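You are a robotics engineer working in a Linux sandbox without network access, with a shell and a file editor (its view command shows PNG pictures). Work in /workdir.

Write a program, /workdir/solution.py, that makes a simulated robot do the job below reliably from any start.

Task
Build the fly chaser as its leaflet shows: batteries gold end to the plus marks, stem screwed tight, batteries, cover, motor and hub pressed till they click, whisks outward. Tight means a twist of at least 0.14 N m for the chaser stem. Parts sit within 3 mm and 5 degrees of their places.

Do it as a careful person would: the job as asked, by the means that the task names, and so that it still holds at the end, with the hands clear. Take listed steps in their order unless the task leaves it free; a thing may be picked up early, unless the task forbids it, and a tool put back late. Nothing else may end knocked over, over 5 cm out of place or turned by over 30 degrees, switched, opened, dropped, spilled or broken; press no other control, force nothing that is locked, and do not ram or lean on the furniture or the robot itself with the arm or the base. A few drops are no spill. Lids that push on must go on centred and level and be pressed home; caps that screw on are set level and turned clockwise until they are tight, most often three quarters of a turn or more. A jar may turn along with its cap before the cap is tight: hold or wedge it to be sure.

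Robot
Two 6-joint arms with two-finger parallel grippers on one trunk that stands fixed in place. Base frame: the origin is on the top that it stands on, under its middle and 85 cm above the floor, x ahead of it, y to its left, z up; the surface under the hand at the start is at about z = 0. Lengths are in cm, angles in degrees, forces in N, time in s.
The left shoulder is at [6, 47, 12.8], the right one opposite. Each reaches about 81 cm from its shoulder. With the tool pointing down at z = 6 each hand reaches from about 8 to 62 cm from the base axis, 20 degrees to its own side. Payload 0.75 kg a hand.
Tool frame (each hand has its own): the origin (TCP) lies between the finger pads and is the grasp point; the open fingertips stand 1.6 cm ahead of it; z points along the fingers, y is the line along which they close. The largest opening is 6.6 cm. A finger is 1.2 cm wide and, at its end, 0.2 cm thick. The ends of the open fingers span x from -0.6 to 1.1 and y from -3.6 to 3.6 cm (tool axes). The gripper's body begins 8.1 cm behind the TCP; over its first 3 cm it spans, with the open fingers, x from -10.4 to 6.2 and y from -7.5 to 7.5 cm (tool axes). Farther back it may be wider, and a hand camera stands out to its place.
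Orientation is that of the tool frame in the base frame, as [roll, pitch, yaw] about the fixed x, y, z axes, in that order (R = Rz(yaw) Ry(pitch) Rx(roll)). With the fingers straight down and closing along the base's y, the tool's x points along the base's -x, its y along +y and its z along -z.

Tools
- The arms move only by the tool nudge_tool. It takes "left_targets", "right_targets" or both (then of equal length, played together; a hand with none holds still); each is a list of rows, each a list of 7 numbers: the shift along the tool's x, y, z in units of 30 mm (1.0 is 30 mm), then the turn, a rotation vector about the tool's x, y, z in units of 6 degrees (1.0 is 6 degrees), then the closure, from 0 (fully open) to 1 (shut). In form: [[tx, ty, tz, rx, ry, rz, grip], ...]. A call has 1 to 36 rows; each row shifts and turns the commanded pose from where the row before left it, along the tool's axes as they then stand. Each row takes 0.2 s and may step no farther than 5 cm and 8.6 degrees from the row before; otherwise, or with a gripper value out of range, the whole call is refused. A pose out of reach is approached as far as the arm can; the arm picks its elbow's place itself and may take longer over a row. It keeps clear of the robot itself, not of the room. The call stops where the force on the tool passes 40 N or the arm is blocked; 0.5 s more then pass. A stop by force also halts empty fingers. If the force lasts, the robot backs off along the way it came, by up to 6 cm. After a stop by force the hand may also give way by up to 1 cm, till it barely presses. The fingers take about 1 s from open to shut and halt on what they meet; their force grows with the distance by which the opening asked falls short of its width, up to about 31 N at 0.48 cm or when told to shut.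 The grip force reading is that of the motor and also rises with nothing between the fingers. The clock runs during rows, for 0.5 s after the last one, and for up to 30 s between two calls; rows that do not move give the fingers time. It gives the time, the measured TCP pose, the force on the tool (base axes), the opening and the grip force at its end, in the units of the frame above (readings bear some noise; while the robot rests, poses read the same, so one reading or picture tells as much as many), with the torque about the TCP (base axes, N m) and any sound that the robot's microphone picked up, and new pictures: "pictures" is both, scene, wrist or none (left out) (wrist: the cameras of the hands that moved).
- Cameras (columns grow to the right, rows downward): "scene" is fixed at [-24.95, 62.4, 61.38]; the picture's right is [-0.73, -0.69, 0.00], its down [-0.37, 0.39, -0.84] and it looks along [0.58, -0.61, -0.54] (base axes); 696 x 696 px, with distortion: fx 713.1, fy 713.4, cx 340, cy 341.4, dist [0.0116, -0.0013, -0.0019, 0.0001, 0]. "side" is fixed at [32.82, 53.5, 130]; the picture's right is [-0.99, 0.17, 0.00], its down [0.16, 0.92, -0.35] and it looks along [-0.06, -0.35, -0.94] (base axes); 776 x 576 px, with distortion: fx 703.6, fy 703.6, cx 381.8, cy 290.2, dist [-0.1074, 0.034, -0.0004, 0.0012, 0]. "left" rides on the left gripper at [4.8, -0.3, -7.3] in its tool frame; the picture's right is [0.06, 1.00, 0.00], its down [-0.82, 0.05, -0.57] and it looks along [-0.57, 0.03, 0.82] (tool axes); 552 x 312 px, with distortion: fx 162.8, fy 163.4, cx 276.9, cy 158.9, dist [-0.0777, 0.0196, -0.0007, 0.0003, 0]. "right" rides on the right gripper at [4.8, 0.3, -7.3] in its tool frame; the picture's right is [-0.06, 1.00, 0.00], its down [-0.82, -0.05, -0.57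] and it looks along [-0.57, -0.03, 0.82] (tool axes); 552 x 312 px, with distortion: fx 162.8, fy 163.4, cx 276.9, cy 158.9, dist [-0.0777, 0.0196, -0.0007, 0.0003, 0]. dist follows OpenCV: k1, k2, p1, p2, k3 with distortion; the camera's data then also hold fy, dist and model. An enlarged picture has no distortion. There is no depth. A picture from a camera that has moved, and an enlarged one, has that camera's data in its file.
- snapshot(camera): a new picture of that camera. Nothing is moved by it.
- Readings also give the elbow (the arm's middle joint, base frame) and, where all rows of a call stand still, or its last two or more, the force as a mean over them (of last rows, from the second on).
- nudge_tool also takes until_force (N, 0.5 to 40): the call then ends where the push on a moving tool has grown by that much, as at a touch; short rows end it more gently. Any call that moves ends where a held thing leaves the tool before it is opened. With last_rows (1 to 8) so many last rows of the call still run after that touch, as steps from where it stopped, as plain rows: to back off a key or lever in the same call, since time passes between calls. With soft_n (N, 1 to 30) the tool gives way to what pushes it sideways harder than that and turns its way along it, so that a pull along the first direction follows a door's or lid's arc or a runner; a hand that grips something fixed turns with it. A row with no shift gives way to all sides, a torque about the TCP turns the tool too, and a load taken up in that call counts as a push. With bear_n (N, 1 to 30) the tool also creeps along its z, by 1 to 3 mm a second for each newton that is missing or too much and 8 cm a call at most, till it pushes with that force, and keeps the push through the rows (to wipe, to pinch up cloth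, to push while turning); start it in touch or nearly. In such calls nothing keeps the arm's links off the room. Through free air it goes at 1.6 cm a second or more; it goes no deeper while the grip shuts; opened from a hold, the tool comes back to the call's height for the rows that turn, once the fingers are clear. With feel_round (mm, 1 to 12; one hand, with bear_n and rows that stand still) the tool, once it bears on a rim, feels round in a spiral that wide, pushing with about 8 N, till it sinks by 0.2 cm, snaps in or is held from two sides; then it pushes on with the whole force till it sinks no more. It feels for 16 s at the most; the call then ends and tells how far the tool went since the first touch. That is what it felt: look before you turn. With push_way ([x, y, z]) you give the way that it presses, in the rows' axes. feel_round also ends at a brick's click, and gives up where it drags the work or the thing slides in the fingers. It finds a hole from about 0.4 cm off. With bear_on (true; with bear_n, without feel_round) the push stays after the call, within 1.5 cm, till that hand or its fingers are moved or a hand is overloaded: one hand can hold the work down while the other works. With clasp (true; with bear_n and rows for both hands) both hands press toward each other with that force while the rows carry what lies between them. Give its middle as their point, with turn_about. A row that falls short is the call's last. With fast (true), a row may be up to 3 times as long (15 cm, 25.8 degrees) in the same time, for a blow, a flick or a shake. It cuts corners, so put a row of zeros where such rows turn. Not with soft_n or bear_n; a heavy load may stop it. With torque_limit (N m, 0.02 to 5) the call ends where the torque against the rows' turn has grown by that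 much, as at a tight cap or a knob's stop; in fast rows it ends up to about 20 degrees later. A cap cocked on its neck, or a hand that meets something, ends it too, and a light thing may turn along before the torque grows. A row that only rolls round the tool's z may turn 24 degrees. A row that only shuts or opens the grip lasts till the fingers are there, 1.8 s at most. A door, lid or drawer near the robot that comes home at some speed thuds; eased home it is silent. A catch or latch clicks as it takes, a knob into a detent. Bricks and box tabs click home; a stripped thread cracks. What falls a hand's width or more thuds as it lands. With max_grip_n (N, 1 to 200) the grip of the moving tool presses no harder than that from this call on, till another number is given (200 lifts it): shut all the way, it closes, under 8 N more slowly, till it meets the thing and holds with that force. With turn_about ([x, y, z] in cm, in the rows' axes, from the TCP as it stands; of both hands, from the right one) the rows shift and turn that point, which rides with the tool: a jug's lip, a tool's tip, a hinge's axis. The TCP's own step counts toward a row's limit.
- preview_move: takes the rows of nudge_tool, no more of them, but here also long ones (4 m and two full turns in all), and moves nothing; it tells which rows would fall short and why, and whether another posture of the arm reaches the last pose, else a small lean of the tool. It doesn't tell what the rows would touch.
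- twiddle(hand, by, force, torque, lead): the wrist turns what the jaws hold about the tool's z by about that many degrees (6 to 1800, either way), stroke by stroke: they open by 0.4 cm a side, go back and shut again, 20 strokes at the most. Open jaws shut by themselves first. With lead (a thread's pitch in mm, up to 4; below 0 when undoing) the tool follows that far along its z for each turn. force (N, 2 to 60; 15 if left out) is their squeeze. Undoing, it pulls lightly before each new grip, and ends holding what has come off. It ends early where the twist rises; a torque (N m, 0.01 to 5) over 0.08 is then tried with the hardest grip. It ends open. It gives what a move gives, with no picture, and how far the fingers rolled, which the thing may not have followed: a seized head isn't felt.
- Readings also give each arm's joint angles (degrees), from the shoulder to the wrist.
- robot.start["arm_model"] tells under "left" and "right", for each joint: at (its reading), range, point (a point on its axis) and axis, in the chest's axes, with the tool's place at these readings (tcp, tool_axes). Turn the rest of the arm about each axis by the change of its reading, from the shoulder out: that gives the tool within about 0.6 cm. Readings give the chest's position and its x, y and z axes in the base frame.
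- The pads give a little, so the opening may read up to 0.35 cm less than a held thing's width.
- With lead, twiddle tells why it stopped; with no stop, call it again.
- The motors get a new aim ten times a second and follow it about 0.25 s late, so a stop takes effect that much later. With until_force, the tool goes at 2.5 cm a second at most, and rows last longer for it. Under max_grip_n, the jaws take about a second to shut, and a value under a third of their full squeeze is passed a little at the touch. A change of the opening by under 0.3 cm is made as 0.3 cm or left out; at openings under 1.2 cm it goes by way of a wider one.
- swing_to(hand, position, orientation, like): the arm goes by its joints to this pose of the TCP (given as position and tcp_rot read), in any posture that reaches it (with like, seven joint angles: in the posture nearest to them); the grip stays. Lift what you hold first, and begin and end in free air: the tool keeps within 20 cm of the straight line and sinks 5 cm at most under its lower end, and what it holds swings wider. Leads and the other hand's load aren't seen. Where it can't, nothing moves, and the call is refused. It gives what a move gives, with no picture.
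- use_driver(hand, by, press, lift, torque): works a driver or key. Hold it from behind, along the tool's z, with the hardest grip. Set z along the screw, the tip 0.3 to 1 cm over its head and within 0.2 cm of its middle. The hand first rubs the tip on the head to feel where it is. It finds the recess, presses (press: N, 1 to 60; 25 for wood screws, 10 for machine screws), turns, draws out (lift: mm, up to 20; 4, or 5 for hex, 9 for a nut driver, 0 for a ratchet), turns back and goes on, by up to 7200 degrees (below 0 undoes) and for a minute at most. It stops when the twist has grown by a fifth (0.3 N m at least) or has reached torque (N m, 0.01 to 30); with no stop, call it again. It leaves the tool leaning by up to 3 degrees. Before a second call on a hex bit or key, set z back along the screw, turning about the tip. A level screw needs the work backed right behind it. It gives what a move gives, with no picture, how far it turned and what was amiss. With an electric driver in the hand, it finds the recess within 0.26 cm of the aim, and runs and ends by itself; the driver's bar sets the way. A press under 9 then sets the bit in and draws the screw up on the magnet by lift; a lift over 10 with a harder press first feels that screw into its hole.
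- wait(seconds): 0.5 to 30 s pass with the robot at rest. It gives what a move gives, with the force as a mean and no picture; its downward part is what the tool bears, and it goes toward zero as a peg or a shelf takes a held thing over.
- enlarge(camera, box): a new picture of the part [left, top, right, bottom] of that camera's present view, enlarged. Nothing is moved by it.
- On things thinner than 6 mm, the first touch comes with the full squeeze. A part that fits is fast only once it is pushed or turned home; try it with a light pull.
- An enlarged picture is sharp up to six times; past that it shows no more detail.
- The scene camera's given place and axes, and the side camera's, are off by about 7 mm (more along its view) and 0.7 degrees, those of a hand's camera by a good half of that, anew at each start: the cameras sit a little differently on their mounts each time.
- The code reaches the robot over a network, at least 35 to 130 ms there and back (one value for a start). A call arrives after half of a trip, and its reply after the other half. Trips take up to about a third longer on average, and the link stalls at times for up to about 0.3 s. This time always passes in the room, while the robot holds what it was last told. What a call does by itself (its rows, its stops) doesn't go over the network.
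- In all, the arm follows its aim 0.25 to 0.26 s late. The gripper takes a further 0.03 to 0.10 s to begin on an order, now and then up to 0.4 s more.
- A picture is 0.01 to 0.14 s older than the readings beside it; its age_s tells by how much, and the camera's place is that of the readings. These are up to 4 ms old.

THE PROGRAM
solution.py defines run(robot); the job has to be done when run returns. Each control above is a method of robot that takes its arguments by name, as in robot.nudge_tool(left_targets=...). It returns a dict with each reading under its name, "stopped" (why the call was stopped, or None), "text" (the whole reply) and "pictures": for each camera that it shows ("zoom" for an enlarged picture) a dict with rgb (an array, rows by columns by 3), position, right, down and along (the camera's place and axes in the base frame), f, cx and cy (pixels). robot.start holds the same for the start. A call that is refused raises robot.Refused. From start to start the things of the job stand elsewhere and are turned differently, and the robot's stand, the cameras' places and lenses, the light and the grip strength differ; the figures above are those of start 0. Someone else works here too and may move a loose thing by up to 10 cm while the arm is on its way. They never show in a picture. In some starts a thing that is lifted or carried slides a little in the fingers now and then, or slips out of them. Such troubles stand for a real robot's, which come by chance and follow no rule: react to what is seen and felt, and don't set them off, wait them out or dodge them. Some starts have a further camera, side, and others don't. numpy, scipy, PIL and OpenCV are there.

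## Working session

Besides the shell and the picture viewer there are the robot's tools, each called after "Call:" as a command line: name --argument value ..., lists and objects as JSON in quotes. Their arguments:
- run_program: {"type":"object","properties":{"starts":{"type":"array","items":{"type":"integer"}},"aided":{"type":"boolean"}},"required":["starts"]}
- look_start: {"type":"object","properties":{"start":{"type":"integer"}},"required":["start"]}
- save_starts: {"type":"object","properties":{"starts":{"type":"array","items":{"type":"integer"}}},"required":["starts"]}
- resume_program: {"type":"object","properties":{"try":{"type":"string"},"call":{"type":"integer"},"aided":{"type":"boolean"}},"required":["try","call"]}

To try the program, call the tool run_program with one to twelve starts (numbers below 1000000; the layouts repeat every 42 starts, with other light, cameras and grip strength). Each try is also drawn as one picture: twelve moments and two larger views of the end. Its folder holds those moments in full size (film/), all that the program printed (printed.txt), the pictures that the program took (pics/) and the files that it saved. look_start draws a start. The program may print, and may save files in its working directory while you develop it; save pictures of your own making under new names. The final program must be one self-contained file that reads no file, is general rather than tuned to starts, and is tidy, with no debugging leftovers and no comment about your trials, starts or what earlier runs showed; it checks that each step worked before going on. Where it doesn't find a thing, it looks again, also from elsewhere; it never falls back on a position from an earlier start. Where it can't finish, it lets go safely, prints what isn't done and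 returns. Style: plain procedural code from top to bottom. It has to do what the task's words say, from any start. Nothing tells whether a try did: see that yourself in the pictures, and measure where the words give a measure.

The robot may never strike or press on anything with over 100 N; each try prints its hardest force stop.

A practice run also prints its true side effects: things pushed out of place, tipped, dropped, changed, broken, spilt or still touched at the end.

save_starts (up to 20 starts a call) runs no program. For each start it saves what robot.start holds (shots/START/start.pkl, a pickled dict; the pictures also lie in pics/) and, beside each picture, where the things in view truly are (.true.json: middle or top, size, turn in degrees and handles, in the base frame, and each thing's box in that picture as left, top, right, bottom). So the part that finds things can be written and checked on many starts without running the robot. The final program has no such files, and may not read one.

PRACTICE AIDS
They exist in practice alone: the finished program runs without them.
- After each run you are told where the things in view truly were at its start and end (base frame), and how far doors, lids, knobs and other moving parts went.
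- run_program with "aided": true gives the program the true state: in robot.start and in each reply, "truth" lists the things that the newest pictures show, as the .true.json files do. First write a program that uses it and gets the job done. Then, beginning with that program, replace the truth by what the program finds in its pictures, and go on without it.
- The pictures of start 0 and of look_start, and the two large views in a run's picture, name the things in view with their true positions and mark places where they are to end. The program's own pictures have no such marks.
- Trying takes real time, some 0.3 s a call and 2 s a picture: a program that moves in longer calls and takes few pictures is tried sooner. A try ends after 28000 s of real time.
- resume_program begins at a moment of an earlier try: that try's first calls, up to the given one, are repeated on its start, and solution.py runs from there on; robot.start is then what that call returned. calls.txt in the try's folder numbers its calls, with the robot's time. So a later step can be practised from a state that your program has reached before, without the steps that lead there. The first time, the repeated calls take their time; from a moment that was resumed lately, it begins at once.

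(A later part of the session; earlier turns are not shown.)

```bash
cd /workdir; cat dev/lib.py; cat dev/att.py; grep -c pop runs/065*/log.txt; grep -h "not heard" runs/065*/printed.txt
```

```text
"""dev helpers: loads the src modules"""
import glob,pickle,json,time,sys,os
for _f in sorted(glob.glob('/workdir/src/*.py')): exec(compile(open(_f).read(),_f,'exec'))
np.set_printoptions(precision=2,suppress=True,linewidth=200)
_s=open('/workdir/dev/shapes_p.py').read()
exec(_s[_s.index('def mkview'):])
ALL=pickle.load(open('/workdir/dev/truth.pkl','rb'))
def undist(p):
    K=np.array([[p['f'],0,p['cx']],[0,p['fy'],p['cy']],[0,0,1]]);K2=K.copy();K2[1,1]=p['f']
    return {**p,'rgb':cv2.undistort(p['rgb'],K,np.array(p['dist']),None,K2)}
def start(s): return pickle.load(open(f'/workdir/shots/{s}/start.pkl','rb'))
def crop(v,P,r,n=480):
    px,d=project(v,P);k=n/2/(r*v['f']/d)
    M=np.array([[k,0,n/2-k*px[0]],[0,k,n/2-k*px[1]]])
    return dict(v,rgb=cv2.warpAffine(v['rgb'],M,(n,n),flags=cv2.INTER_CUBIC),f=v['f']*k,c=v['c']*k+M[:,2])
def rd_tool(h,r): return pose(Rotation.from_euler('xyz',r[h+'_tcp_rot'],degrees=True).as_matrix(),r[h+'_position'])
def rd_q(h,r): return np.delete(r[h+'_joint angles'],2)
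def tr(things,name): return [t for t in things if t['name']==name]
def room_from_truth(th):
    B=[make_body('table',np.eye(4)),make_body('trunk',np.eye(4))]
    for n,k in(('board','small parts board'),('leaflet','fly chaser leaflet'),('scale','market dial scale')):
        for t in tr(th,k):B.append(make_body(n,pose(rot((t['yaw']+90)*Z),[*t['centre'][:2],0])))
    B.append(make_body('printer',B[2]['T']@shift(26.1,41,0)))
    for t in tr(th,'chaser stem'):B.append(make_body('stem',shift(*t['centre'][:2],.8)))
    for t in tr(th,'fly chaser base'):B.append(make_body('base',pose(rot(t['yaw']*Z),[*t['centre'][:2],.8])))
    for t in tr(th,'battery cover'):B.append(make_body('cover',pose(rot(t['yaw']*Z),[*t['centre'][:2],.8])))
    return B
def plot(series,xl,yl,w=300,h=220,grid=(1,.5),line=False):
    im=np.full((h,w,3),255,np.uint8);f=lambda x,y:(int((x-xl[0])/(xl[1]-xl[0])*w),int(h-(y-yl[0])/(yl[1]-yl[0])*h))
    for x in np.arange(np.ceil(xl[0]/grid[0]),xl[1]/grid[0])*grid[0]:cv2.line(im,f(x,yl[0]),f(x,yl[1]),(120,)*3 if x==0 else(220,)*3)
    for y in np.arange(np.ceil(yl[0]/grid[1]),yl[1]/grid[1])*grid[1]:cv2.line(im,f(xl[0],y),f(xl[1],y),(120,)*3 if y==0 else(220,)*3)
    for (xs,ys),c in zip(series,[(255,0,0),(0,0,255),(0,160,0),(0,160,200),(200,0,200),(0,0,0)]*9):
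        P=[f(x,y) for x,y in zip(xs,ys) if np.isfinite(x+y)]
        for p in P:cv2.circle(im,p,2,c,-1)
        if line and P:cv2.polylines(im,[np.array(P)],False,c)
    return cv2.rectangle(im,(0,0),(w-1,h-1),(0,0,0))
def pack(v): return {**{k:v[k] for k in('hand','joints','f','c','T')},'rgb':v['rgb'].round().clip(0,255).astype(np.uint8),'opening':float(2*v['hiders'][0]['shape']['points'][:,1][v['hiders'][0]['shape']['points'][:,1]>=0].min())}
def unpack(v):
    v=dict(v,rgb=v['rgb'].astype(np.float32));v['hiders']=[dict(shape=make_shape(finger_solids(v['opening'],HIDDEN)),T=v['T']@inv(state[v['hand']]['mount']))];v['maps']={};v['open']=sight_map(v,[]);return v
def bgr(v): return v['rgb'][...,::-1].clip(0,255).astype(np.uint8)
def truth_of(s):
    A=ALL[s%42];return A
def offline(D):
    class R: pass
    r=R();r.start=dict(pictures=D['start']);begin(r)
    for h in HANDS: state[h]['mount']=state[h]['seat']=D['seat'][h]
TN=dict(base='fly chaser base',battery='chaser battery',cover='battery cover',stem='chaser stem',motor='motor head',hub='red rotor hub',whisk='pink fly whisk',board='small parts board',leaflet='fly chaser leaflet',scale='market dial scale')
def versus(b,th,off=(0,0,0)):
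    c=middle_of(b)-off;t=min(tr(th,TN[b['name']]),key=lambda t:norm(c-t['centre']));R=b['T'][:3,:3]
    yaw=heading(R[:,2] if b['name']=='motor' else R[:,0])
    return f"{b['name']:8s} m{b['match']:.2f} d{c-t['centre']} yaw {(yaw-t['yaw']+180)%360-180:.0f} tilt {angle(R[:,2],Z):.0f}/{t['tilt']}"
class Rec:
    """records the replies"""
    def __init__(s,robot,n0=0):
        s.r=robot;s.start=robot.start;s.Refused=robot.Refused;s.n=n0;s.k=0;s.f=None;s.known=robot.start.get('truth',[]);s.put(('start',{},robot.start))
    def put(s,e):
        if s.f is None or s.f.tell()>30e6:s.f=open(f'rec{s.k or ""}.pkl','wb');s.k+=1
        pickle.dump(e,s.f);s.f.flush()
    def __getattr__(s,name):
        if name[0]=='_':raise AttributeError(name)
        def c(**k):
            s.n+=1
            try:r=getattr(s.r,name)(**k)
            except s.Refused as e:
                s.n-=1;s.put((name,k,str(e)));raise
            if r['pictures']:s.known=r.get('truth',[])
            s.put((name,k,{**r,'pictures':{a:{**b,'rgb':cv2.imencode('.png',b['rgb'],[cv2.IMWRITE_PNG_COMPRESSION,1])[1]} for a,b in r['pictures'].items()}}));return r
        return c
def records(d):
    L=[]
    for p in sorted(glob.glob(d+'/rec*.pkl')):
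        f=open(p,'rb')
        while True:
            try:L.append(pickle.load(f))
            except EOFError:break
    return L
def vs(b):
    th=[t for t in getattr(state['robot'],'known',[]) if t['name']==TN[b['name']]]
    return versus(dict(b,shape=SHAPES[b['name']],match=b.get('match',0)),th) if th else f"{b['name']} m{b.get('match',0):.2f}"
class Diverged(BaseException):pass
class Replay:
    class Refused(Exception):pass
    def __init__(s,d,n=0):
        s.L=records(d);s.start=s.L[0][2];s.n=n
    def __getattr__(s,name):
        if name[0]=='_':raise AttributeError(name)
        def c(**k):
            s.n+=1
            if s.n>=len(s.L) or s.L[s.n][0]!=name:raise Diverged(f'call {s.n}: {name} vs {s.L[s.n][0] if s.n<len(s.L) else None}')
            r=s.L[s.n][2]
            if isinstance(r,str):raise s.Refused(r)
            return {**r,'pictures':{a:{**b,'rgb':cv2.imdecode(b['rgb'],-1)} for a,b in r['pictures'].items()}}
        return c
def layout(d=None): return ALL[int((d or os.getcwd()).split('start')[-1])%42]
def save_state(label):
    n=state['robot'].n
    pickle.dump(dict({k:v for k,v in state.items() if k!='robot'},start=state['robot'].start),open(f'ck_{n:04d}_{label}.pkl','wb'))
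def load_state(robot,path):
    S=pickle.load(open(path,'rb'));start=S.pop('start');state.clear();state.update(dict(clicks=0,tried=[],latched=S.get('clicks',0)*(not path.endswith('home.pkl'))+sum(b['name'] in CLICKING for b in S['things'] if b.get('fixed'))),**S,robot=robot)
    for h in HANDS:state[h].setdefault('came_from',None)
    for b in state['things']:
        if b.get('fixed') or b.pop('entered',0):b['trust']=2
        if 'T' in b:b['T']=pose(Rotation.from_matrix(b['T'][:3,:3]).as_matrix(),b['T'][:3,3])
    robot.start=start
    for b in state['things']:
        if b['name'] in SHAPES:b['shape']=SHAPES[b['name']]
def resume(robot,path):
    n=int(os.path.basename(path).split('_')[1]);r=Rec(robot,n);now=robot.start;load_state(r,path if path[0]=='/' else '/workdir/runs/'+path)
    state['reading']=now if 'left_position' in now else state['reading']
def F(h): return state['reading'][h+'_force']
def sound(r):
    return [l for l in r['text'].split('\n') if any(w in l.lower() for w in('sound','heard','click','thud','crack'))]
def strain(h):
    q=read_joints(h);c=state[h]['command'];r=state['reading']
    W=np.r_[np.array(r.get(h+'_mean force',r[h+'_force']))/100,np.radians(r[h+'_ft_torque'])]
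    return f"F{np.round(W[:3]*100)} defl{None if c is None else q-c+sag(h,q)} tau{np.degrees(jacobian(h,q).T@W)}"
_nd=[0]
def dump(views,lines):
    ims=[]
    for v in views:
        im=bgr(v).copy()
        for vv,b,l in lines:
            if vv is v:
                w=pull(v,b,l,1.2)[1];px=project(v,apply(b['T'],l['local']))[0]
                for p,ww in zip(px,w):cv2.circle(im,tuple(np.rint(p*16).astype(int)),18,(0,255,0) if ww>.4 else (255,0,255),-1,cv2.LINE_AA,4)
        ims.append(im)
    _nd[0]+=1;mont(ims,len(ims),f"fit{getattr(state['robot'],'n',0):04d}_{_nd[0]:03d}.jpg",640)
def extra(r): return {k:v for k,v in r.items() if not k.startswith(('left','right','chest')) and k not in('text','t','truth','pictures','stops so far') and v}
def truth(name): return [(t['centre'],t['yaw'],t['tilt']) for t in getattr(state['robot'],'known',[]) if t['name']==TN[name]]
def verdict():
    with suppress(Exception):
        th=state['robot'].snapshot(camera='scene').get('truth',[])
        note('END',*[f"{n}{t['centre']}/{t['yaw']:.0f}/{t['tilt']}" for n in('base','cover','stem','motor','hub','whisk') for t in tr(th,TN[n])])
def offline_state(path):
    class R: Refused=KeyError;n=0
    load_state(R(),glob.glob('/workdir/runs/'+path)[0])
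trace=[]
_log=[None]
def note(*a):
    if _log[0] is None:_log[0]=open('log.txt','w') if '/runs/' in os.getcwd() else sys.stdout
    print(getattr(state.get('robot'),'n',''),*[round(float(x),2) if isinstance(x,(float,np.floating)) else x for x in a],file=_log[0],flush=True)
def extra(r): return {k:(v[:90] if isinstance(v,str) else v) for k,v in r.items() if not k.startswith(('left','right','chest','stopped ')) and k not in('text','t','truth','pictures','stops so far') and v}
DRAW=[False]

run_job=run
def go_on(robot,pat):
    """continues the job from a checkpoint"""
    resume(robot,glob.glob('/workdir/runs/'+pat)[0])
    done=[b['name'] for b in state['things'] if b.get('fixed')]
    try:
        for name,seat in STEPS:
            if name in done:done.remove(name)
            else:mount(name,seat);press_popped()
    except Trouble as e:print('gave up',e)
    back_out()
    for h in HANDS:park(h)
    verdict()
def view_at(L,n):
    """the view of recorded call n (L without refusals), by the present calibration"""
    k=n
    while 'left_position' not in L[k][2]:k-=1
    state['reading']=L[k][2];hand=L[n][1]['camera'];shot=L[n][2]['pictures']['zoom']
    view = dict(hand=hand, joints=read_joints(hand), f=shot['f'], c=np.array([shot['cx'], shot['cy']]),
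                rgb=cv2.GaussianBlur(cv2.imdecode(shot['rgb'],-1).astype(np.float32), (0, 0), 0.7), maps={},
                hiders=[dict(shape=make_shape(finger_solids(opening(hand), HIDDEN))), hand_shape(OTHER[hand])])
    return dict(place_view(view), open=sight_map(view, []))
def good(d): return [e for e in records(d) if not isinstance(e[2],str)]
def stock_views(d):
    """the views that take_stock found the parts in; the state is that at the end of it, without the parts"""
    offline_state(d+'/ck_*_stock.pkl');n=int(glob.glob('/workdir/runs/'+d+'/ck_*_stock.pkl')[0].split('ck_')[1][:4])
    L=good('/workdir/runs/'+d);V=[]
    for k in range(1,n+1):
        if L[k][0]=='enlarge':
            b=L[k][1]['box']
            if b[2]-b[0] in(300,552) and b[1]==0:V.append(view_at(L,k))
    state['things']=[b for b in state['things'] if b['name'] not in JOINTS]
    return V,L
import sys,glob,re
for d in sorted(sum((glob.glob('/workdir/runs/'+p+'*') for p in sys.argv[1:]),[])):
    out=[];cur=[];L=open(d+'/log.txt').read().split('\n');first=None
    for i,l in enumerate(L):
        w=l.split()
        if len(w)<2:continue
        if w[1]=='carry' and w[3]=='direct':cur.append('|');first=None
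        if w[1]=='cmp' and first is None:first=w[3];cur.append('('+first+')')
        if w[1]=='misfit' and 'cmp' in L[i-1]:cur.append('.')
        if w[1]=='top':cur.append('p')
        if w[1]=='TROUBLE':cur.append('!')
        if w[1]=='HOME':out.append(w[2][:3]+''.join(cur));cur=[]
    print(d[14:],' '.join(out),''.join(cur),L[-2].split()[0])
runs/065_start30/log.txt:0
runs/065_start32/log.txt:1
runs/065_start33/log.txt:0
runs/065_start34/log.txt:0
runs/065_start36/log.txt:1
runs/065_start37/log.txt:0
runs/065_start38/log.txt:0
runs/065_start39/log.txt:0
```

```bash
cd /workdir; cat src/j_hold.py src/j_seat.py
```

```text
# ---------------------------------------------------------------------------
# Taking and holding parts
# ---------------------------------------------------------------------------

def holder():
    return next((hand for hand in HANDS if state[hand]['held'] is not None), None)


def free_hand(point):
    """The empty hand that is nearest to a point."""
    return min(HANDS, key=lambda hand: (state[hand]['held'] is not None, norm(SHOULDER[hand] - point)))


def chaser():
    """The base and what sits on it."""
    return [body for body in state['things'] if body['name'] == 'base' or body.get('trust')]


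def put(body, T):
    """Gives a thing a new pose.  The pieces of the chaser move together, but motor and hub turn only what is on them."""
    change, slide = T @ inv(body['T']), shift(T[:3, 3] - body['T'][:3, 3])
    level = body['T'][2, 3] if body['name'] in ('motor', 'hub') else -np.inf
    for piece in chaser() if any(body is piece for piece in chaser()) else [body]:
        piece['T'] = (change if piece['T'][2, 3] >= level else slide) @ piece['T']


def two_views(hand, body, steepness=(40, 85), most_hidden=0.35):
    """Close-ups of a part from two sides, and not along it if it is long."""
    spans, views = np.ptp(body['shape']['points'], axis=0), []
    length = body['T'][:3, spans.argmax()] if spans.max() > 2.5 * np.median(spans) else None
    grip(hand, FULL_OPENING)
    for _ in range(2):
        views.append(look_at(hand, skin_of(body), solid_things(body), views, np.add((12, 18), 0.6 * spans.max()),
                             steepness, 2.2, length, most_hidden))
    return views


def best_fit(views, body, poses, doubt, reach, stands_for=None):
    """Fits a body from where it is thought to be and from other poses, and keeps the best.  Returns how well that matches."""
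    trials = [dict(body, T=T) for T in [body['T'], *poses]]
    for trial, step in product(trials, (reach, 7)):
        trial['match'] = refine(views, trial, step, doubt, stands_for)
    body.update(max(trials, key=lambda trial: merit(trial) + 0.08 * abs(trial['proof']) * (trial is trials[0])))
    return body['match']


def likeliest(found):
    return [T for _, T in sorted(found, key=lambda guess: -guess[0])[:3]]


def askew(views, shape, poses, heights):
    """The likeliest of these poses, each of which may lie a little aside and at these heights."""
    return likeliest(search(views, shape, poses, np.vstack([disc_of(1.5, 0.3) + z * Z for z in heights]), 0.2))


def fit_lying(views, body):
    """A copy of a part that is fitted to close-ups, or None if it does not show.

    It may lie level, be cocked in its seat or be propped up on something.  Only its handle tells which way up the
    cover is, and without it any white card looks much like it."""
    name, part = body['name'], dict(body)
    lying = find_near(views, name, middle_of(body), 2.0, PARTS[name]['rests'], body)
    poses = [lying['T']] if lying else []
    if body.get('trust'):
        cocked = [body['T'] @ turn(by) for by in product((-10, 0, 10), range(-24, 25, 8), (-10, 0, 10))]
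        poses += askew(views, body['shape'], cocked, (-0.5, 0, 0.5, 1))
    if best_fit(views, part, poses, (0.5, 5), 14, body) < 0.65 and not body.get('trust'):
        middle = shift(middle_of(part))
        tipped = [middle @ turn(by) @ inv(middle) @ part['T'] for by in product(*[range(-24, 25, 12)] * 2, [0])]
        best_fit(views, part, askew(views, body['shape'], tipped, np.arange(-2, 2.1, 0.5)), (0.5, 5), 14, body)
    if name == 'cover' and not body.get('trust'):
        flipped = dict(part, T=part['T'] @ shift(2.31 * Z) @ turn(180 * X))
        best_fit(views, flipped, [], (0.5, 5), 14, body)
        part = max(part, flipped, key=lambda trial: merit(trial) * (1 + 0.02 * trial['T'][2, 2]))
    note('lying', part['match'])  # debug
    return part if part['match'] > (0.4 if name != 'cover' else 0.45 if part['T'][2, 2] > 0.5 else 0.55) else None


def inspect(body, target):
    """Looks at a part closely and finds its pose afresh, and those of its neighbours, the target's last.  False if it is not there."""
    hand, board = free_hand(middle_of(body)), named('board')[0]
    park(OTHER[hand])
    views = two_views(hand, body)
    part = fit_lying(views, body)
    if part is None:
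        return False
    note(vs(part))  # debug
    skin, slide = carried(part['T'], part['shape']['skin']), shift(*(part['T'] - body['T'])[:2, 3], 0)
    body['T'] = part['T']
    for other in things_but(body, *chaser()) + [target]:
        trial, poses = dict(other), [slide @ other['T']] if body.get('trust') and other is target else []
        if other['name'] in (*PARTS, 'board') and clearance(skin, [other]).min() < 3:
            if best_fit(views, trial, poses, (0.25, 0.02 if other is board else 1), 12, other) > 0.45 and trial['seen'] > 50:
                note('  by', other['name'], trial['match'], gap(other['T'], trial['T']))  # debug
                put(other, trial['T'])
    body['T'] = part['T']
    lowest = min(corners_of(body), key=lambda corner: corner[2])
    level = min(board['T'][2, 3], lowest[2] - BOARD_Z * lies_over('board', lowest, 0.5))
    board['T'][2, 3] = named('table')[0]['T'][2, 3] = np.clip(level, -0.5, 0.5)
    return True


def fit_held(hand, views, leeway, pivots, wary):
    """Finds how a part sits in the fingers; it may have slid between them or pivoted about their tips.

    False if it does not show; where the part seems to have moved far, it has to match better by a wary amount."""
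    body, T = state[hand]['held'], tool(hand)
    part, pinch = dict(body), T @ shift(0.2, 0, 1.2)
    poses = [pinch @ turn(pivot * Y) @ inv(pinch) @ body['T'] for pivot in range(-pivots, pivots + 1, 5)]
    poses = likeliest(search(views, body['shape'], poses, disc_of(2.0, 0.2, (T[:3, 0], T[:3, 2])), 0.15 + leeway / 2))
    match = best_fit(views, part, poses, (np.add((0.2, 0, 0.2), leeway), (3, 5, 3), T[:3, :3]), 20, body)
    note('held', match, gap(inv(T) @ body['T'], inv(T) @ part['T']))  # debug
    shows = match > 0.32 + wary * ramp(norm(skin_of(part) - skin_of(body)).max(), 0.5, 2)
    if shows:
        body.update(T=part['T'], in_hand=inv(T) @ part['T'])
    return shows


def measure_from_aside(hand):
    """Finds how a part sits in the fingers with the camera of the other hand."""
    body = state[hand]['held']
    if not fit_held(hand, two_views(OTHER[hand], body, (-20, 85), 0.6), 0.4, 90, 0.08):
        raise Trouble(f"the {body['name']} does not show in the fingers")


def measure_held(hand):
    """Finds how a part sits in the fingers, with the hand's own camera if that shows it."""
    skin = skin_of(state[hand]['held'])
    near = norm(skin - tool(hand)[:3, 3]) < 6
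    if not fit_held(hand, [close_up(hand, points, 1.5) for points in ([skin] if near.all() else [skin[near], skin])], 0.1, 40, 0.3):
        measure_from_aside(hand)
        park(OTHER[hand])


def clear_posture(hand, T, away, near=None):
    """The posture with most room about it that the tool comes to from a pose by a straight and free way."""
    joints, fars = joints_for(hand, T, near), np.arange(2, 13)
    postures = joints_for(hand, np.array([shift(far * away) @ T for far in fars]), joints)
    postures = postures[np.cumprod((joint_room(postures) > 1) & (abs(postures - joints).max(1) < 60)) > 0]
    if not len(postures):
        raise NoWay('the place is out of reach')
    room = clearance(arm_balls(hand, postures, tool_balls(hand)), obstacles(hand))
    rest, fars = room[:, FINGERS:].min(1), fars[:len(room)]
    free = np.cumprod((rest > 0.8) | (np.diff(rest, prepend=rest[0]) > -0.05)) > 0
    return postures[np.argmax((np.minimum(room.min(1), 2.2) - 0.03 * fars - 0.4 * np.maximum(BACK_OFF - fars, 0))[free])]


def approach(hand, T, away):
    """Travels to where the tool can glide to a pose against a way."""
    travel(hand, clear_posture(hand, T, away))


def withdraw(hand, away):
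    """Glides along a way till the arm has room about it."""
    with suppress(NoWay):
        glide(hand, tool_at(hand, clear_posture(hand, tool(hand), away, posture(hand))), 1.0)


def reach_for(body, plan):
    """Brings a hand to a grasp, having checked on the way in that the part is where it was seen.  Returns the pose aimed at."""
    hand, T = plan['hand'], body['T'] @ plan['reach']
    state['tried'].append(T)
    grip(hand, plan['open'])
    approach(hand, T, -T[:3, 2])
    glide(hand, T @ shift(-3.2 * Z))
    skin, check = skin_of(body), dict(body)
    view = close_up(hand, skin[norm(skin - T[:3, 3]) < 7], 1.2)
    for reach in (24, 8):
        match = refine([view], check, reach, (0.2, 1.5), body)
    note('hover', match, check['seen'], gap(body['T'], check['T']))  # debug
    change, sight = gap(T, check['T'] @ plan['reach']), unit((T - view['T'])[:3, 3])
    change[:3] += sight * (np.clip(change[:3] @ sight, -0.3, 0.3) - change[:3] @ sight)
    change[3:] /= max(norm(change[3:]) / 2.5, 1)
    if match < 0.34 or norm(change[:3]) > 0.8:
        raise Trouble(f"the {body['name']} is not where it was seen")
    T = moved(T, change)
    settle(hand, T @ shift(-1.8 * Z))
    if creep(hand, T, 1.5 * Z, T[:3, 2], 0.12, 1.6, 4) > 0.4:
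        raise Trouble(f"the fingers do not get at the {body['name']}")
    return T


def take(body, plan):
    hand, T = plan['hand'], reach_for(body, plan)
    in_hand = shift(gap(np.eye(4), inv(tool(hand)) @ T)[:3] * [1, 0, 1]) @ inv(plan['grasp'])
    grip(hand, 0)
    note('shut', opening(hand), state['reading'][hand + '_grip_force'])  # debug
    if not 0.96 * plan['width'] - 0.33 < opening(hand) < plan['width'] + 0.3:
        grip(hand, plan['open'])
        raise Trouble(f"the fingers missed the {body['name']}")
    state['tried'].pop()
    state[OTHER[hand]]['held'], state[hand]['held'], state['clicks'] = None, body, 0
    body.update(T=tool(hand) @ in_hand, in_hand=in_hand, width=plan['width'], seats=plan['seats'], tries=0)


def let_go(hand, spare=0.9):
    """Opens the fingers a little and draws them back."""
    state[hand]['held'] = None
    grip(hand, opening(hand) + spare)
    withdraw(hand, -tool(hand)[:3, 2])


def way_up(hand):
    """Straight up, unless a slant keeps the gripper's body from rubbing along something."""
    ways = unit([(x, y, 1.5) for x, y in product((0, -1, 1), repeat=2)])
    poses = np.array([[shift(far * way) @ tool(hand) for far in (1, 2, 4)] for way in ways])
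    return ways[np.argmax(clearance(carried(poses, HAND_BALLS), obstacles(hand), 1).min(2).mean(1) + 2 * ways[:, 2])]


def pick_up(body, goals):
    plan = choose_pick(body, goals)
    if np.isinf(plan['cost']):
        raise NoWay(f"no grasp brings the {body['name']} to its place")
    note('plan', plan['hand'], plan['way'], plan['cost'], plan['grasp'][:3, 3], (body['T'] @ plan['reach'])[:3, 2], plan['width'], plan['open'] - plan['width'], 'lean' * (not np.allclose(plan['grasp'], plan['reach'])))  # debug
    park(OTHER[plan['hand']])
    take(body, plan)
    withdraw(plan['hand'], way_up(plan['hand']))


def hand_over(giver, meeting):
    """The other hand looks at the held part and takes it, and the giver draws back."""
    taker, body = OTHER[giver], state[giver]['held']
    note('meet', meeting['cost'], meeting['grasp'][:3, 3], meeting['grasp'][:3, 2])  # debug
    park(taker)
    travel(giver, meeting['posture'])
    before = body['in_hand']
    measure_held(giver)
    change = gap(before @ meeting['grasp'], body['in_hand'] @ meeting['grasp'])
    T, bodies = (body['T'] @ meeting['grasp'])[None], things_but(body) + [arm_body(giver)]
    if norm(change[:3]) > 0.6 and np.isinf(work_costs(taker, T, -T[:, :3, 2], meeting['open'], bodies, 0.3)[0]):
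        raise Trouble(f"the {body['name']} has slid in the fingers")
    measure_from_aside(giver)
    take(body, meeting)
    let_go(giver, 1.3)
    park(giver)


def hold_of(hand):
    body = state[hand]['held']
    return dict(hand=hand, grasp=inv(body['in_hand']), width=body['width'], seats=body['seats'])


def lay_down(hand, place=None):
    """Lays the held part on a place, or on any free one."""
    body = state[hand]['held']
    if place is None:
        place = cheapest(lay_places(hold_of(hand), body)).get('place')
    if place is None:
        raise NoWay(f"there is no place to lay the {body['name']} down")
    note('lay', place[:3, 3], place[:3, 2])  # debug
    park(OTHER[hand])
    approach(hand, place @ inv(body['in_hand']), Z)
    try:
        measure_held(hand)
    except Trouble:
        if holder() is None:
            raise
    T = place @ inv(body['in_hand'])
    settle(hand, shift(1.2 * Z) @ T)
    creep(hand, shift(-0.3 * Z) @ T, 1.5 * Z, -Z, 1, 1.0, 2)
    let_go(hand)


# ---------------------------------------------------------------------------
# Setting parts in their places
# ---------------------------------------------------------------------------

# For each part: what it goes on, its seats there, how far over a seat it begins to enter and is let go, the point that
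# enters first, the space to watch as it does so, and the top that the fingertips press on: along which axes, and how far apart.
JOINTS = dict(
    battery=dict(on='base', seats=[shift(HOLDER_X, k * CELL_Y, 3.28) for k in BOTH], entry=1.2, rests=0.2, tip=(0, 0, 0),
                 space=box(3.5, 2, (-1, 3)), top=0.65, spans=[(Y, 0.6)]),
    cover=dict(on='base', seats=[shift(HOLDER_X, 0, DECK_Z)], entry=2.01, rests=0.2, tip=(0, 0, 0),
               space=box(4, 3.6, (0, 5.5)), top=3.86, spans=[(X, 2.8), (Y, 0.4, 1)]),
    stem=dict(on='base', seats=[shift(STUD_X, 0, 2.55)], entry=1.3, rests=0.65, tip=(0, 0, 0), space=box(2, 2, (-1, 4.5)), top=10.2),
    motor=dict(on='stem', seats=[shift(0, 0, 12)], entry=1.4, rests=0.45, tip=(0, 0, 0),
               space=box(1.8, 1.8, (-3.5, 7.5)), top=4.48, spans=[(Y, 2.2)]),
    hub=dict(on='motor', seats=[shift(0, 0, 4.48)], entry=1.2, rests=0.2, tip=(0, 0, 0),
             space=box(2.7, 1.7, (-3, 4)), top=1.59, spans=[(X, 2.6), (Y, 1.1, 2)]),
    whisk=dict(on='hub', seats=[turn(a * Z) @ shift(SOCKET_X, 0, 1.59) for a in (0, 180)], entry=1.21, rests=0, tip=(0, 0, -1.2),
               space=box((-4.5, 3), 1.5, (-2.5, 4)), top=1.6, spans=[(Y, 0.5), (X, 0.5, 1)]))


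def hub_seats(motor):
    """The hub may sit at any turn: these are the seats at which the whisks, which lie to the left, go on best."""
    whisk, family = make_body('whisk', np.eye(4)), GRASPS['whisk'][0]
    seats = JOINTS['hub']['seats'][0] @ hinge(2, np.arange(0, 180, 15))
    sockets = (motor['T'] @ seats[:, None] @ np.array(JOINTS['whisk']['seats'])).reshape(-1, 4, 4)
    costs = [(seat_costs(hand, whisk, sockets, family['poses'], family['width'])[0] + family['costs']).min(1) for hand in HANDS]
    room = clearance(carried(sockets, whisk['shape']['skin']), things_but(*chaser()), 8).min(1)
    costs = (np.minimum(np.minimum(costs[0], costs[1] + 15), 50) + 3 * (8 - room)).reshape(-1, 2).sum(1)
    note('hub seats', costs)  # debug
    return list(seats[costs <= max(costs.min() + 2, np.sort(costs)[2])])


def watch(hand, points, across):
    """Puts the other hand's camera where it sees these points from the side and across a direction.  Returns its view, if any."""
    own = dict(T=lens(hand, tool(hand))['T'])
    with suppress(NoWay):
        grip(OTHER[hand], FULL_OPENING)
        return [look_at(OTHER[hand], points, [], [own], (13, 24), (8, 45), 1.0, unit(across * [1, 1, 0]), 0.6)]
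    return []


def compare(hand, target, points, aside, reach, doubt):
    """Measures the held part and what it goes on in the hand's own picture and in views from aside.  False if the target does not show."""
    part, T = state[hand]['held'], tool(hand)
    rigs = [view.setdefault('rig', dict(T=view['T'], info=spread(0.4, 0.25))) for view in aside]
    views = [close_up(hand, points, 0.6)] + aside
    held = dict(shape=part['shape'], T=part['T'], prior=part['T'], info=spread((0.15, 0.05, 0.15), (1, 2.5, 1), T[:3, :3]))
    fixed = dict(shape=target['shape'], T=target['T'], prior=target['T'], info=spread(*doubt))
    for step in (reach, 9):
        lines = fit(views, [held, fixed] + surroundings(part, target), step, rigs)
    note('cmp', held['match'], fixed['match'], 'held', gap(inv(T) @ part['T'], inv(T) @ held['T']), 'on', gap(target['T'], fixed['T']))  # debug
    dump(views, lines)  # debug
    if held['match'] < 0.33 or (fixed['match'] < 0.35 and (aside or fixed['seen'] > 60)):
        raise Trouble(f"the {part['name']} and the {target['name']} do not show as they should")
    part.update(T=held['T'], in_hand=inv(tool(hand)) @ held['T'])
    put(target, fixed['T'])
    return fixed['seen'] > 60


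def nearest_alike(part, place):
    """Of the poses in which a part looks the same, the one that is turned least from a place."""
    return max(part['T'] @ ALIKE[part['name']], key=lambda T: np.trace(T[:3, :3].T @ place[:3, :3]))


def misfit(part, target, seat):
    """How far a part's tip is beside and over a seat, and by how many degrees the part is turned from it.

    A battery has more play along its length."""
    tip, place = JOINTS[part['name']]['tip'], target['T'] @ seat
    miss = (apply(part['T'], tip) - apply(place, tip)) @ target['T'][:3, :3]
    axes = dict(battery=[0], cover=[0, 2], whisk=[0, 2]).get(part['name'], [2])
    turned = max(angle(nearest_alike(part, place)[:3, k], place[:3, k]) for k in axes)
    note('misfit', miss, turned)  # debug
    return norm(miss[:2] * [0.6 if part['name'] == 'battery' else 1, 1]), miss[2], turned


def push(hand, T, point, way, most, step=3):
    """Presses along a way with a force that grows by steps till something clicks, or the tool gets as far as pose T.

    The fingers keep a part level along the line that joins them; across that line it may tip, so there the wrist steers."""
    clicks, across = state['clicks'], unit(np.cross(T[:3, 1], way))
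    for k in range(3 * most // step):
        miss = miss_of(hand, T, point)[:3]
        if k % 3 == 0: note('push', miss_of(hand, T, point), force_on(hand))  # debug
        if state['clicks'] > clicks or miss @ way < 0 or state['reading']['stopped']:
            break
        if k % 3 == 0:
            lean(hand, step * way, point, max(10 // step, 1))
        elif abs(miss @ across) > 0.06:
            send(hand, [command_of(hand) + steering(hand, point, way, 0.8 * np.clip(miss @ across, -0.4, 0.4) * across)], may_stop=True)
    relax(hand)


def set_in(hand, target, seats):
    """Lowers the held part into one of its seats on the target, watching from two sides, and lets go of it.

    Where the hand's own camera does not see the target, or the part catches on the rim, the other one looks from two sides;
    if it keeps catching, it is tried a little to each side."""
    part = state[hand]['held']
    joint = JOINTS[part['name']]
    entry, way = joint['entry'], -target['T'][:3, 2]
    costs, goals = seat_costs(hand, part, target['T'] @ seats, inv(part['in_hand'])[None], part['width'])
    seat = inv(target['T']) @ goals[costs.argmin()]

    def over(height, x=0.0, y=0.0):
        return target['T'] @ shift(x, y, height) @ seat @ inv(part['in_hand']), apply(part['in_hand'], joint['tip'])

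    park(OTHER[hand])
    approach(hand, over(entry + 0.5)[0], Z)
    measure_held(hand)
    glide(hand, over(entry + 2.2)[0])
    in_sight = compare(hand, target, apply(target['T'] @ seat, joint['space']), [], 24, (0.3, 1))
    points = apply(target['T'] @ seat, joint['space'])
    watched = watch(hand, points, np.cross(tool(hand)[:3, 1], Z))
    compare(hand, target, points, watched, 24, (0.4, 1.5))
    for attempt, off in enumerate(((0, 0), (0, 0), (0, 0), (0, 0.15), (0, -0.15), (0.15, 0), (-0.15, 0))):
        settle(hand, *over(entry + 1.1))
        views = [close_up(OTHER[hand], points, 1.0) for _ in watched]
        if views and (attempt % 2 or attempt == 0 and not in_sight):
            views += watch(hand, points, points.mean(0) - views[0]['T'][:3, 3])
        compare(hand, target, points, views, *((20, (0.3, 0.7)) if len(views) > 1 else (14, (0.1, 0.5))))
        creep(hand, *over(entry + 0.3, *off), way, 0.07, 1.6, 6)
        creep(hand, *over(entry - 0.5, *off), way, 1)
        compare(hand, target, points, [close_up(OTHER[hand], points, 1.0) for _ in watched], 20, (0.1, 0.5))
        aside, above, turned = misfit(part, target, seat)
        if state['clicks'] or aside < 0.2 and above < entry - 0.25 and turned < 6:
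            break
        glide(hand, shift(-2 * way) @ tool(hand), 0.5)
        measure_held(hand)
    else:
        raise Trouble(f"the {part['name']} does not go in")
    creep(hand, *over(joint['rests']), way, 1, 0.5, 2)
    if part['name'] in ('battery', 'cover') and angle(tool(hand)[:3, 2], way) < 30 and not state['clicks']:
        push(hand, *over(-0.35), way, 24)
    relax(hand)
    part['trust'] = 2
    let_go(hand)


def reach_top(part, families):
    """Brings the hand that does it best down on the top of a part in its seat, as if the part stood straight.  Returns that hand."""
    seen, top = part['T'], JOINTS[part['name']]['top'] * Z
    part['T'] = straight = pose(frames(seen[:3, 0], named('base')[0]['T'][:3, 2]), apply(seen, top)) @ shift(-top)
    plan = cheapest(plan for hand, family in product(HANDS, families) for plan in picks(hand, part, family))
    part['T'] = seen
    if np.isinf(plan['cost']):
        raise NoWay(f"no hand gets at the top of the {part['name']}")
    plan.update(reach=inv(seen) @ straight @ plan['reach'], open=plan['open'] if plan['seats'] else plan['width'])
    note('top', plan['hand'], plan['cost'], plan['width'], (seen @ plan['reach'])[:3, 2])  # debug
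    park(OTHER[plan['hand']])
    reach_for(part, plan)
    state['tried'].pop()
    return plan['hand']


def press_home(part, target, seat):
    """Presses a part into its seat with the fingertips: lightly if it has only to be righted, and briskly if it is stubborn."""
    name, top = part['name'], JOINTS[part['name']]['top']
    hand = reach_top(part, [presses(top, *span) for span in JOINTS[name]['spans']])
    place = named('stem')[0]['T'] @ JOINTS['motor']['seats'][0] @ seat if name == 'hub' else target['T'] @ seat
    T, way = shift(apply(place, top * Z) - apply(part['T'], top * Z)) @ tool(hand), -place[:3, 2]
    most, step = (3, 3) if name == 'whisk' else (18, 3) if state['clicks'] else (42, 3) if part['tries'] < 2 else (56, 14)
    creep(hand, shift(0.4 * way) @ tool(hand), FINGERTIP, way, 1, 0.3, 1)
    push(hand, shift(1.2 * way) @ T, FINGERTIP, way, most, step)
    withdraw(hand, Z)


def roll(hand, by, pace=20, **options):
    """Rolls the wrist alone, clockwise as the fingers point.  Returns the twist that it then bears, in N m."""
    commands = command_of(hand) + np.linspace(0, by * SIGNS[hand] * np.eye(6)[5], int(abs(by) / pace) + 2)[1:]
    return -np.array(send(hand, commands, **options)[hand + '_ft_torque']) @ tool(hand)[:3, 2]


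def screw_tight(stem):
    """Turns the stem stroke by stroke till it stops, then twists on till the wrist's torque shows that it is tight.

    A stem that has stopped before is first eased back.  If the base turns along, the hand also presses it down."""
    hand, idle, stops = reach_top(stem, [grasps([JOINTS['stem']['top'] * Z], -Z, Y, 2.18, 1.2, seats=True, aside=0)]), [], 0
    for stroke in range(-1 if stem.pop('tight', False) else 0, 14):
        roll(hand, (100 if stroke < 0 else -110) - command_of(hand)[5] * SIGNS[hand][5])
        idle += [roll(hand, 2), roll(hand, 2)]
        grip(hand, 0)
        if abs(opening(hand) - 2.1) > 0.3 or stops > 2:
            break
        if stops:
            lean(hand, -12 * Z, 0 * Z)
        roll(hand, -210 if stroke < 0 else 210, 6, **dict(torque_limit=0.1, may_stop=True) if stroke >= 0 else {})
        stops += bool(state['reading']['stopped'])
        for _ in range(12 if state['reading']['stopped'] else int(stroke >= 0)):
            twist = roll(hand, 1.5) - np.median(idle)
            note('twist', twist, np.median(idle), tool(hand)[:3, 3], F(hand), command_of(hand)[5])  # debug
            stem['tight'] = twist > 0.24
            if stem['tight']:
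                break
        grip(hand, 3.6)
        if stem.get('tight'):
            break
    let_go(hand)
```

```bash
cd /workdir; ls runs/065_start30 | head -30; ls runs/065_start30/film; cat runs/065_start30/printed.txt | head; grep -n "pop" runs/065_start3[26]/log.txt | cut -c1-250; python3 dev/att.py 065
```

```text
calls.txt
ck_0104_stock.pkl
ck_0128_battery.pkl
ck_0202_battery.pkl
ck_0211_battery_home.pkl
ck_0235_battery.pkl
ck_0285_battery.pkl
ck_0294_battery_home.pkl
ck_0324_cover.pkl
ck_0388_cover.pkl
ck_0397_cover_home.pkl
ck_0424_stem.pkl
ck_0463_stem.pkl
ck_0546_stem.pkl
ck_0553_stem_home.pkl
ck_0581_motor.pkl
ck_0622_motor.pkl
ck_0664_motor.pkl
ck_0671_motor_home.pkl
ck_0698_hub.pkl
ck_0736_hub.pkl
ck_0775_hub.pkl
ck_0816_hub.pkl
ck_0823_hub_home.pkl
ck_0849_whisk.pkl
ck_0894_whisk.pkl
ck_0903_whisk_home.pkl
ck_0932_whisk.pkl
ck_0980_whisk.pkl
ck_0989_whisk_home.pkl
00_0s.png
01_34s.png
02_70s.png
03_132s.png
04_185s.png
05_260s.png
06_360s.png
07_497s.png
08_671s.png
09_826s.png
10_965s.png
11_1056s.png
battery: right hand out of reach, approached as far as the arm can
runs/065_start32/log.txt:52:249 nudge_tool {'heard': 'pop'}
runs/065_start36/log.txt:27:174 nudge_tool {'heard': 'pop'}
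065_start30 bat|(0.85)!|(0.83). bat|(0.74). cov|(0.0). ste|(0.89).p mot|(0.47).p hub|(0.8).pp whi|(0.77). whi|(0.82).  993
065_start32 bat|(0.71). bat|(0.76).p cov|(0.9). ste|(0.78)..p mot|(0.59).p hub|(0.36).p whi|(0.88).p whi|(0.73).  1046
065_start33 bat|(0.67).. bat|(0.64). cov!!!|(0.0).p ste|(0.73).p mot|(0.72).pp hub|(0.72).p whi|(0.87). whi|(0.0).  1126
065_start34 bat!!|(0.7). bat|(0.67). cov|(0.9). ste|(0.87).p mot|(0.5).pp hub|(0.83).p whi|(0.77). whi|(0.93).  1069
065_start36 bat|(0.83).p bat|(0.8). cov!|(0.67).p ste|(0.6)..p mot|(0.58).p hub|(0.83).p whi|(0.84). whi|(0.79).  1080
065_start37 bat|(0.86). bat|(0.72). cov!|(0.89). ste|(0.72).p mot|(0.53).pp hub|(0.63).p whi|(0.79). whi|(0.71).  995
065_start38 bat|(0.77). bat|(0.72).p cov!|(0.93). ste|(0.71).p mot|(0.73).p hub|(0.86).p whi|(0.0). whi|(0.77).  1082
065_start39 bat|(0.73). bat|(0.63). cov|(0.96). ste|(0.86).p mot|(0.63).p hub|(0.6).p whi|(0.82). whi|(0.78).  963
```

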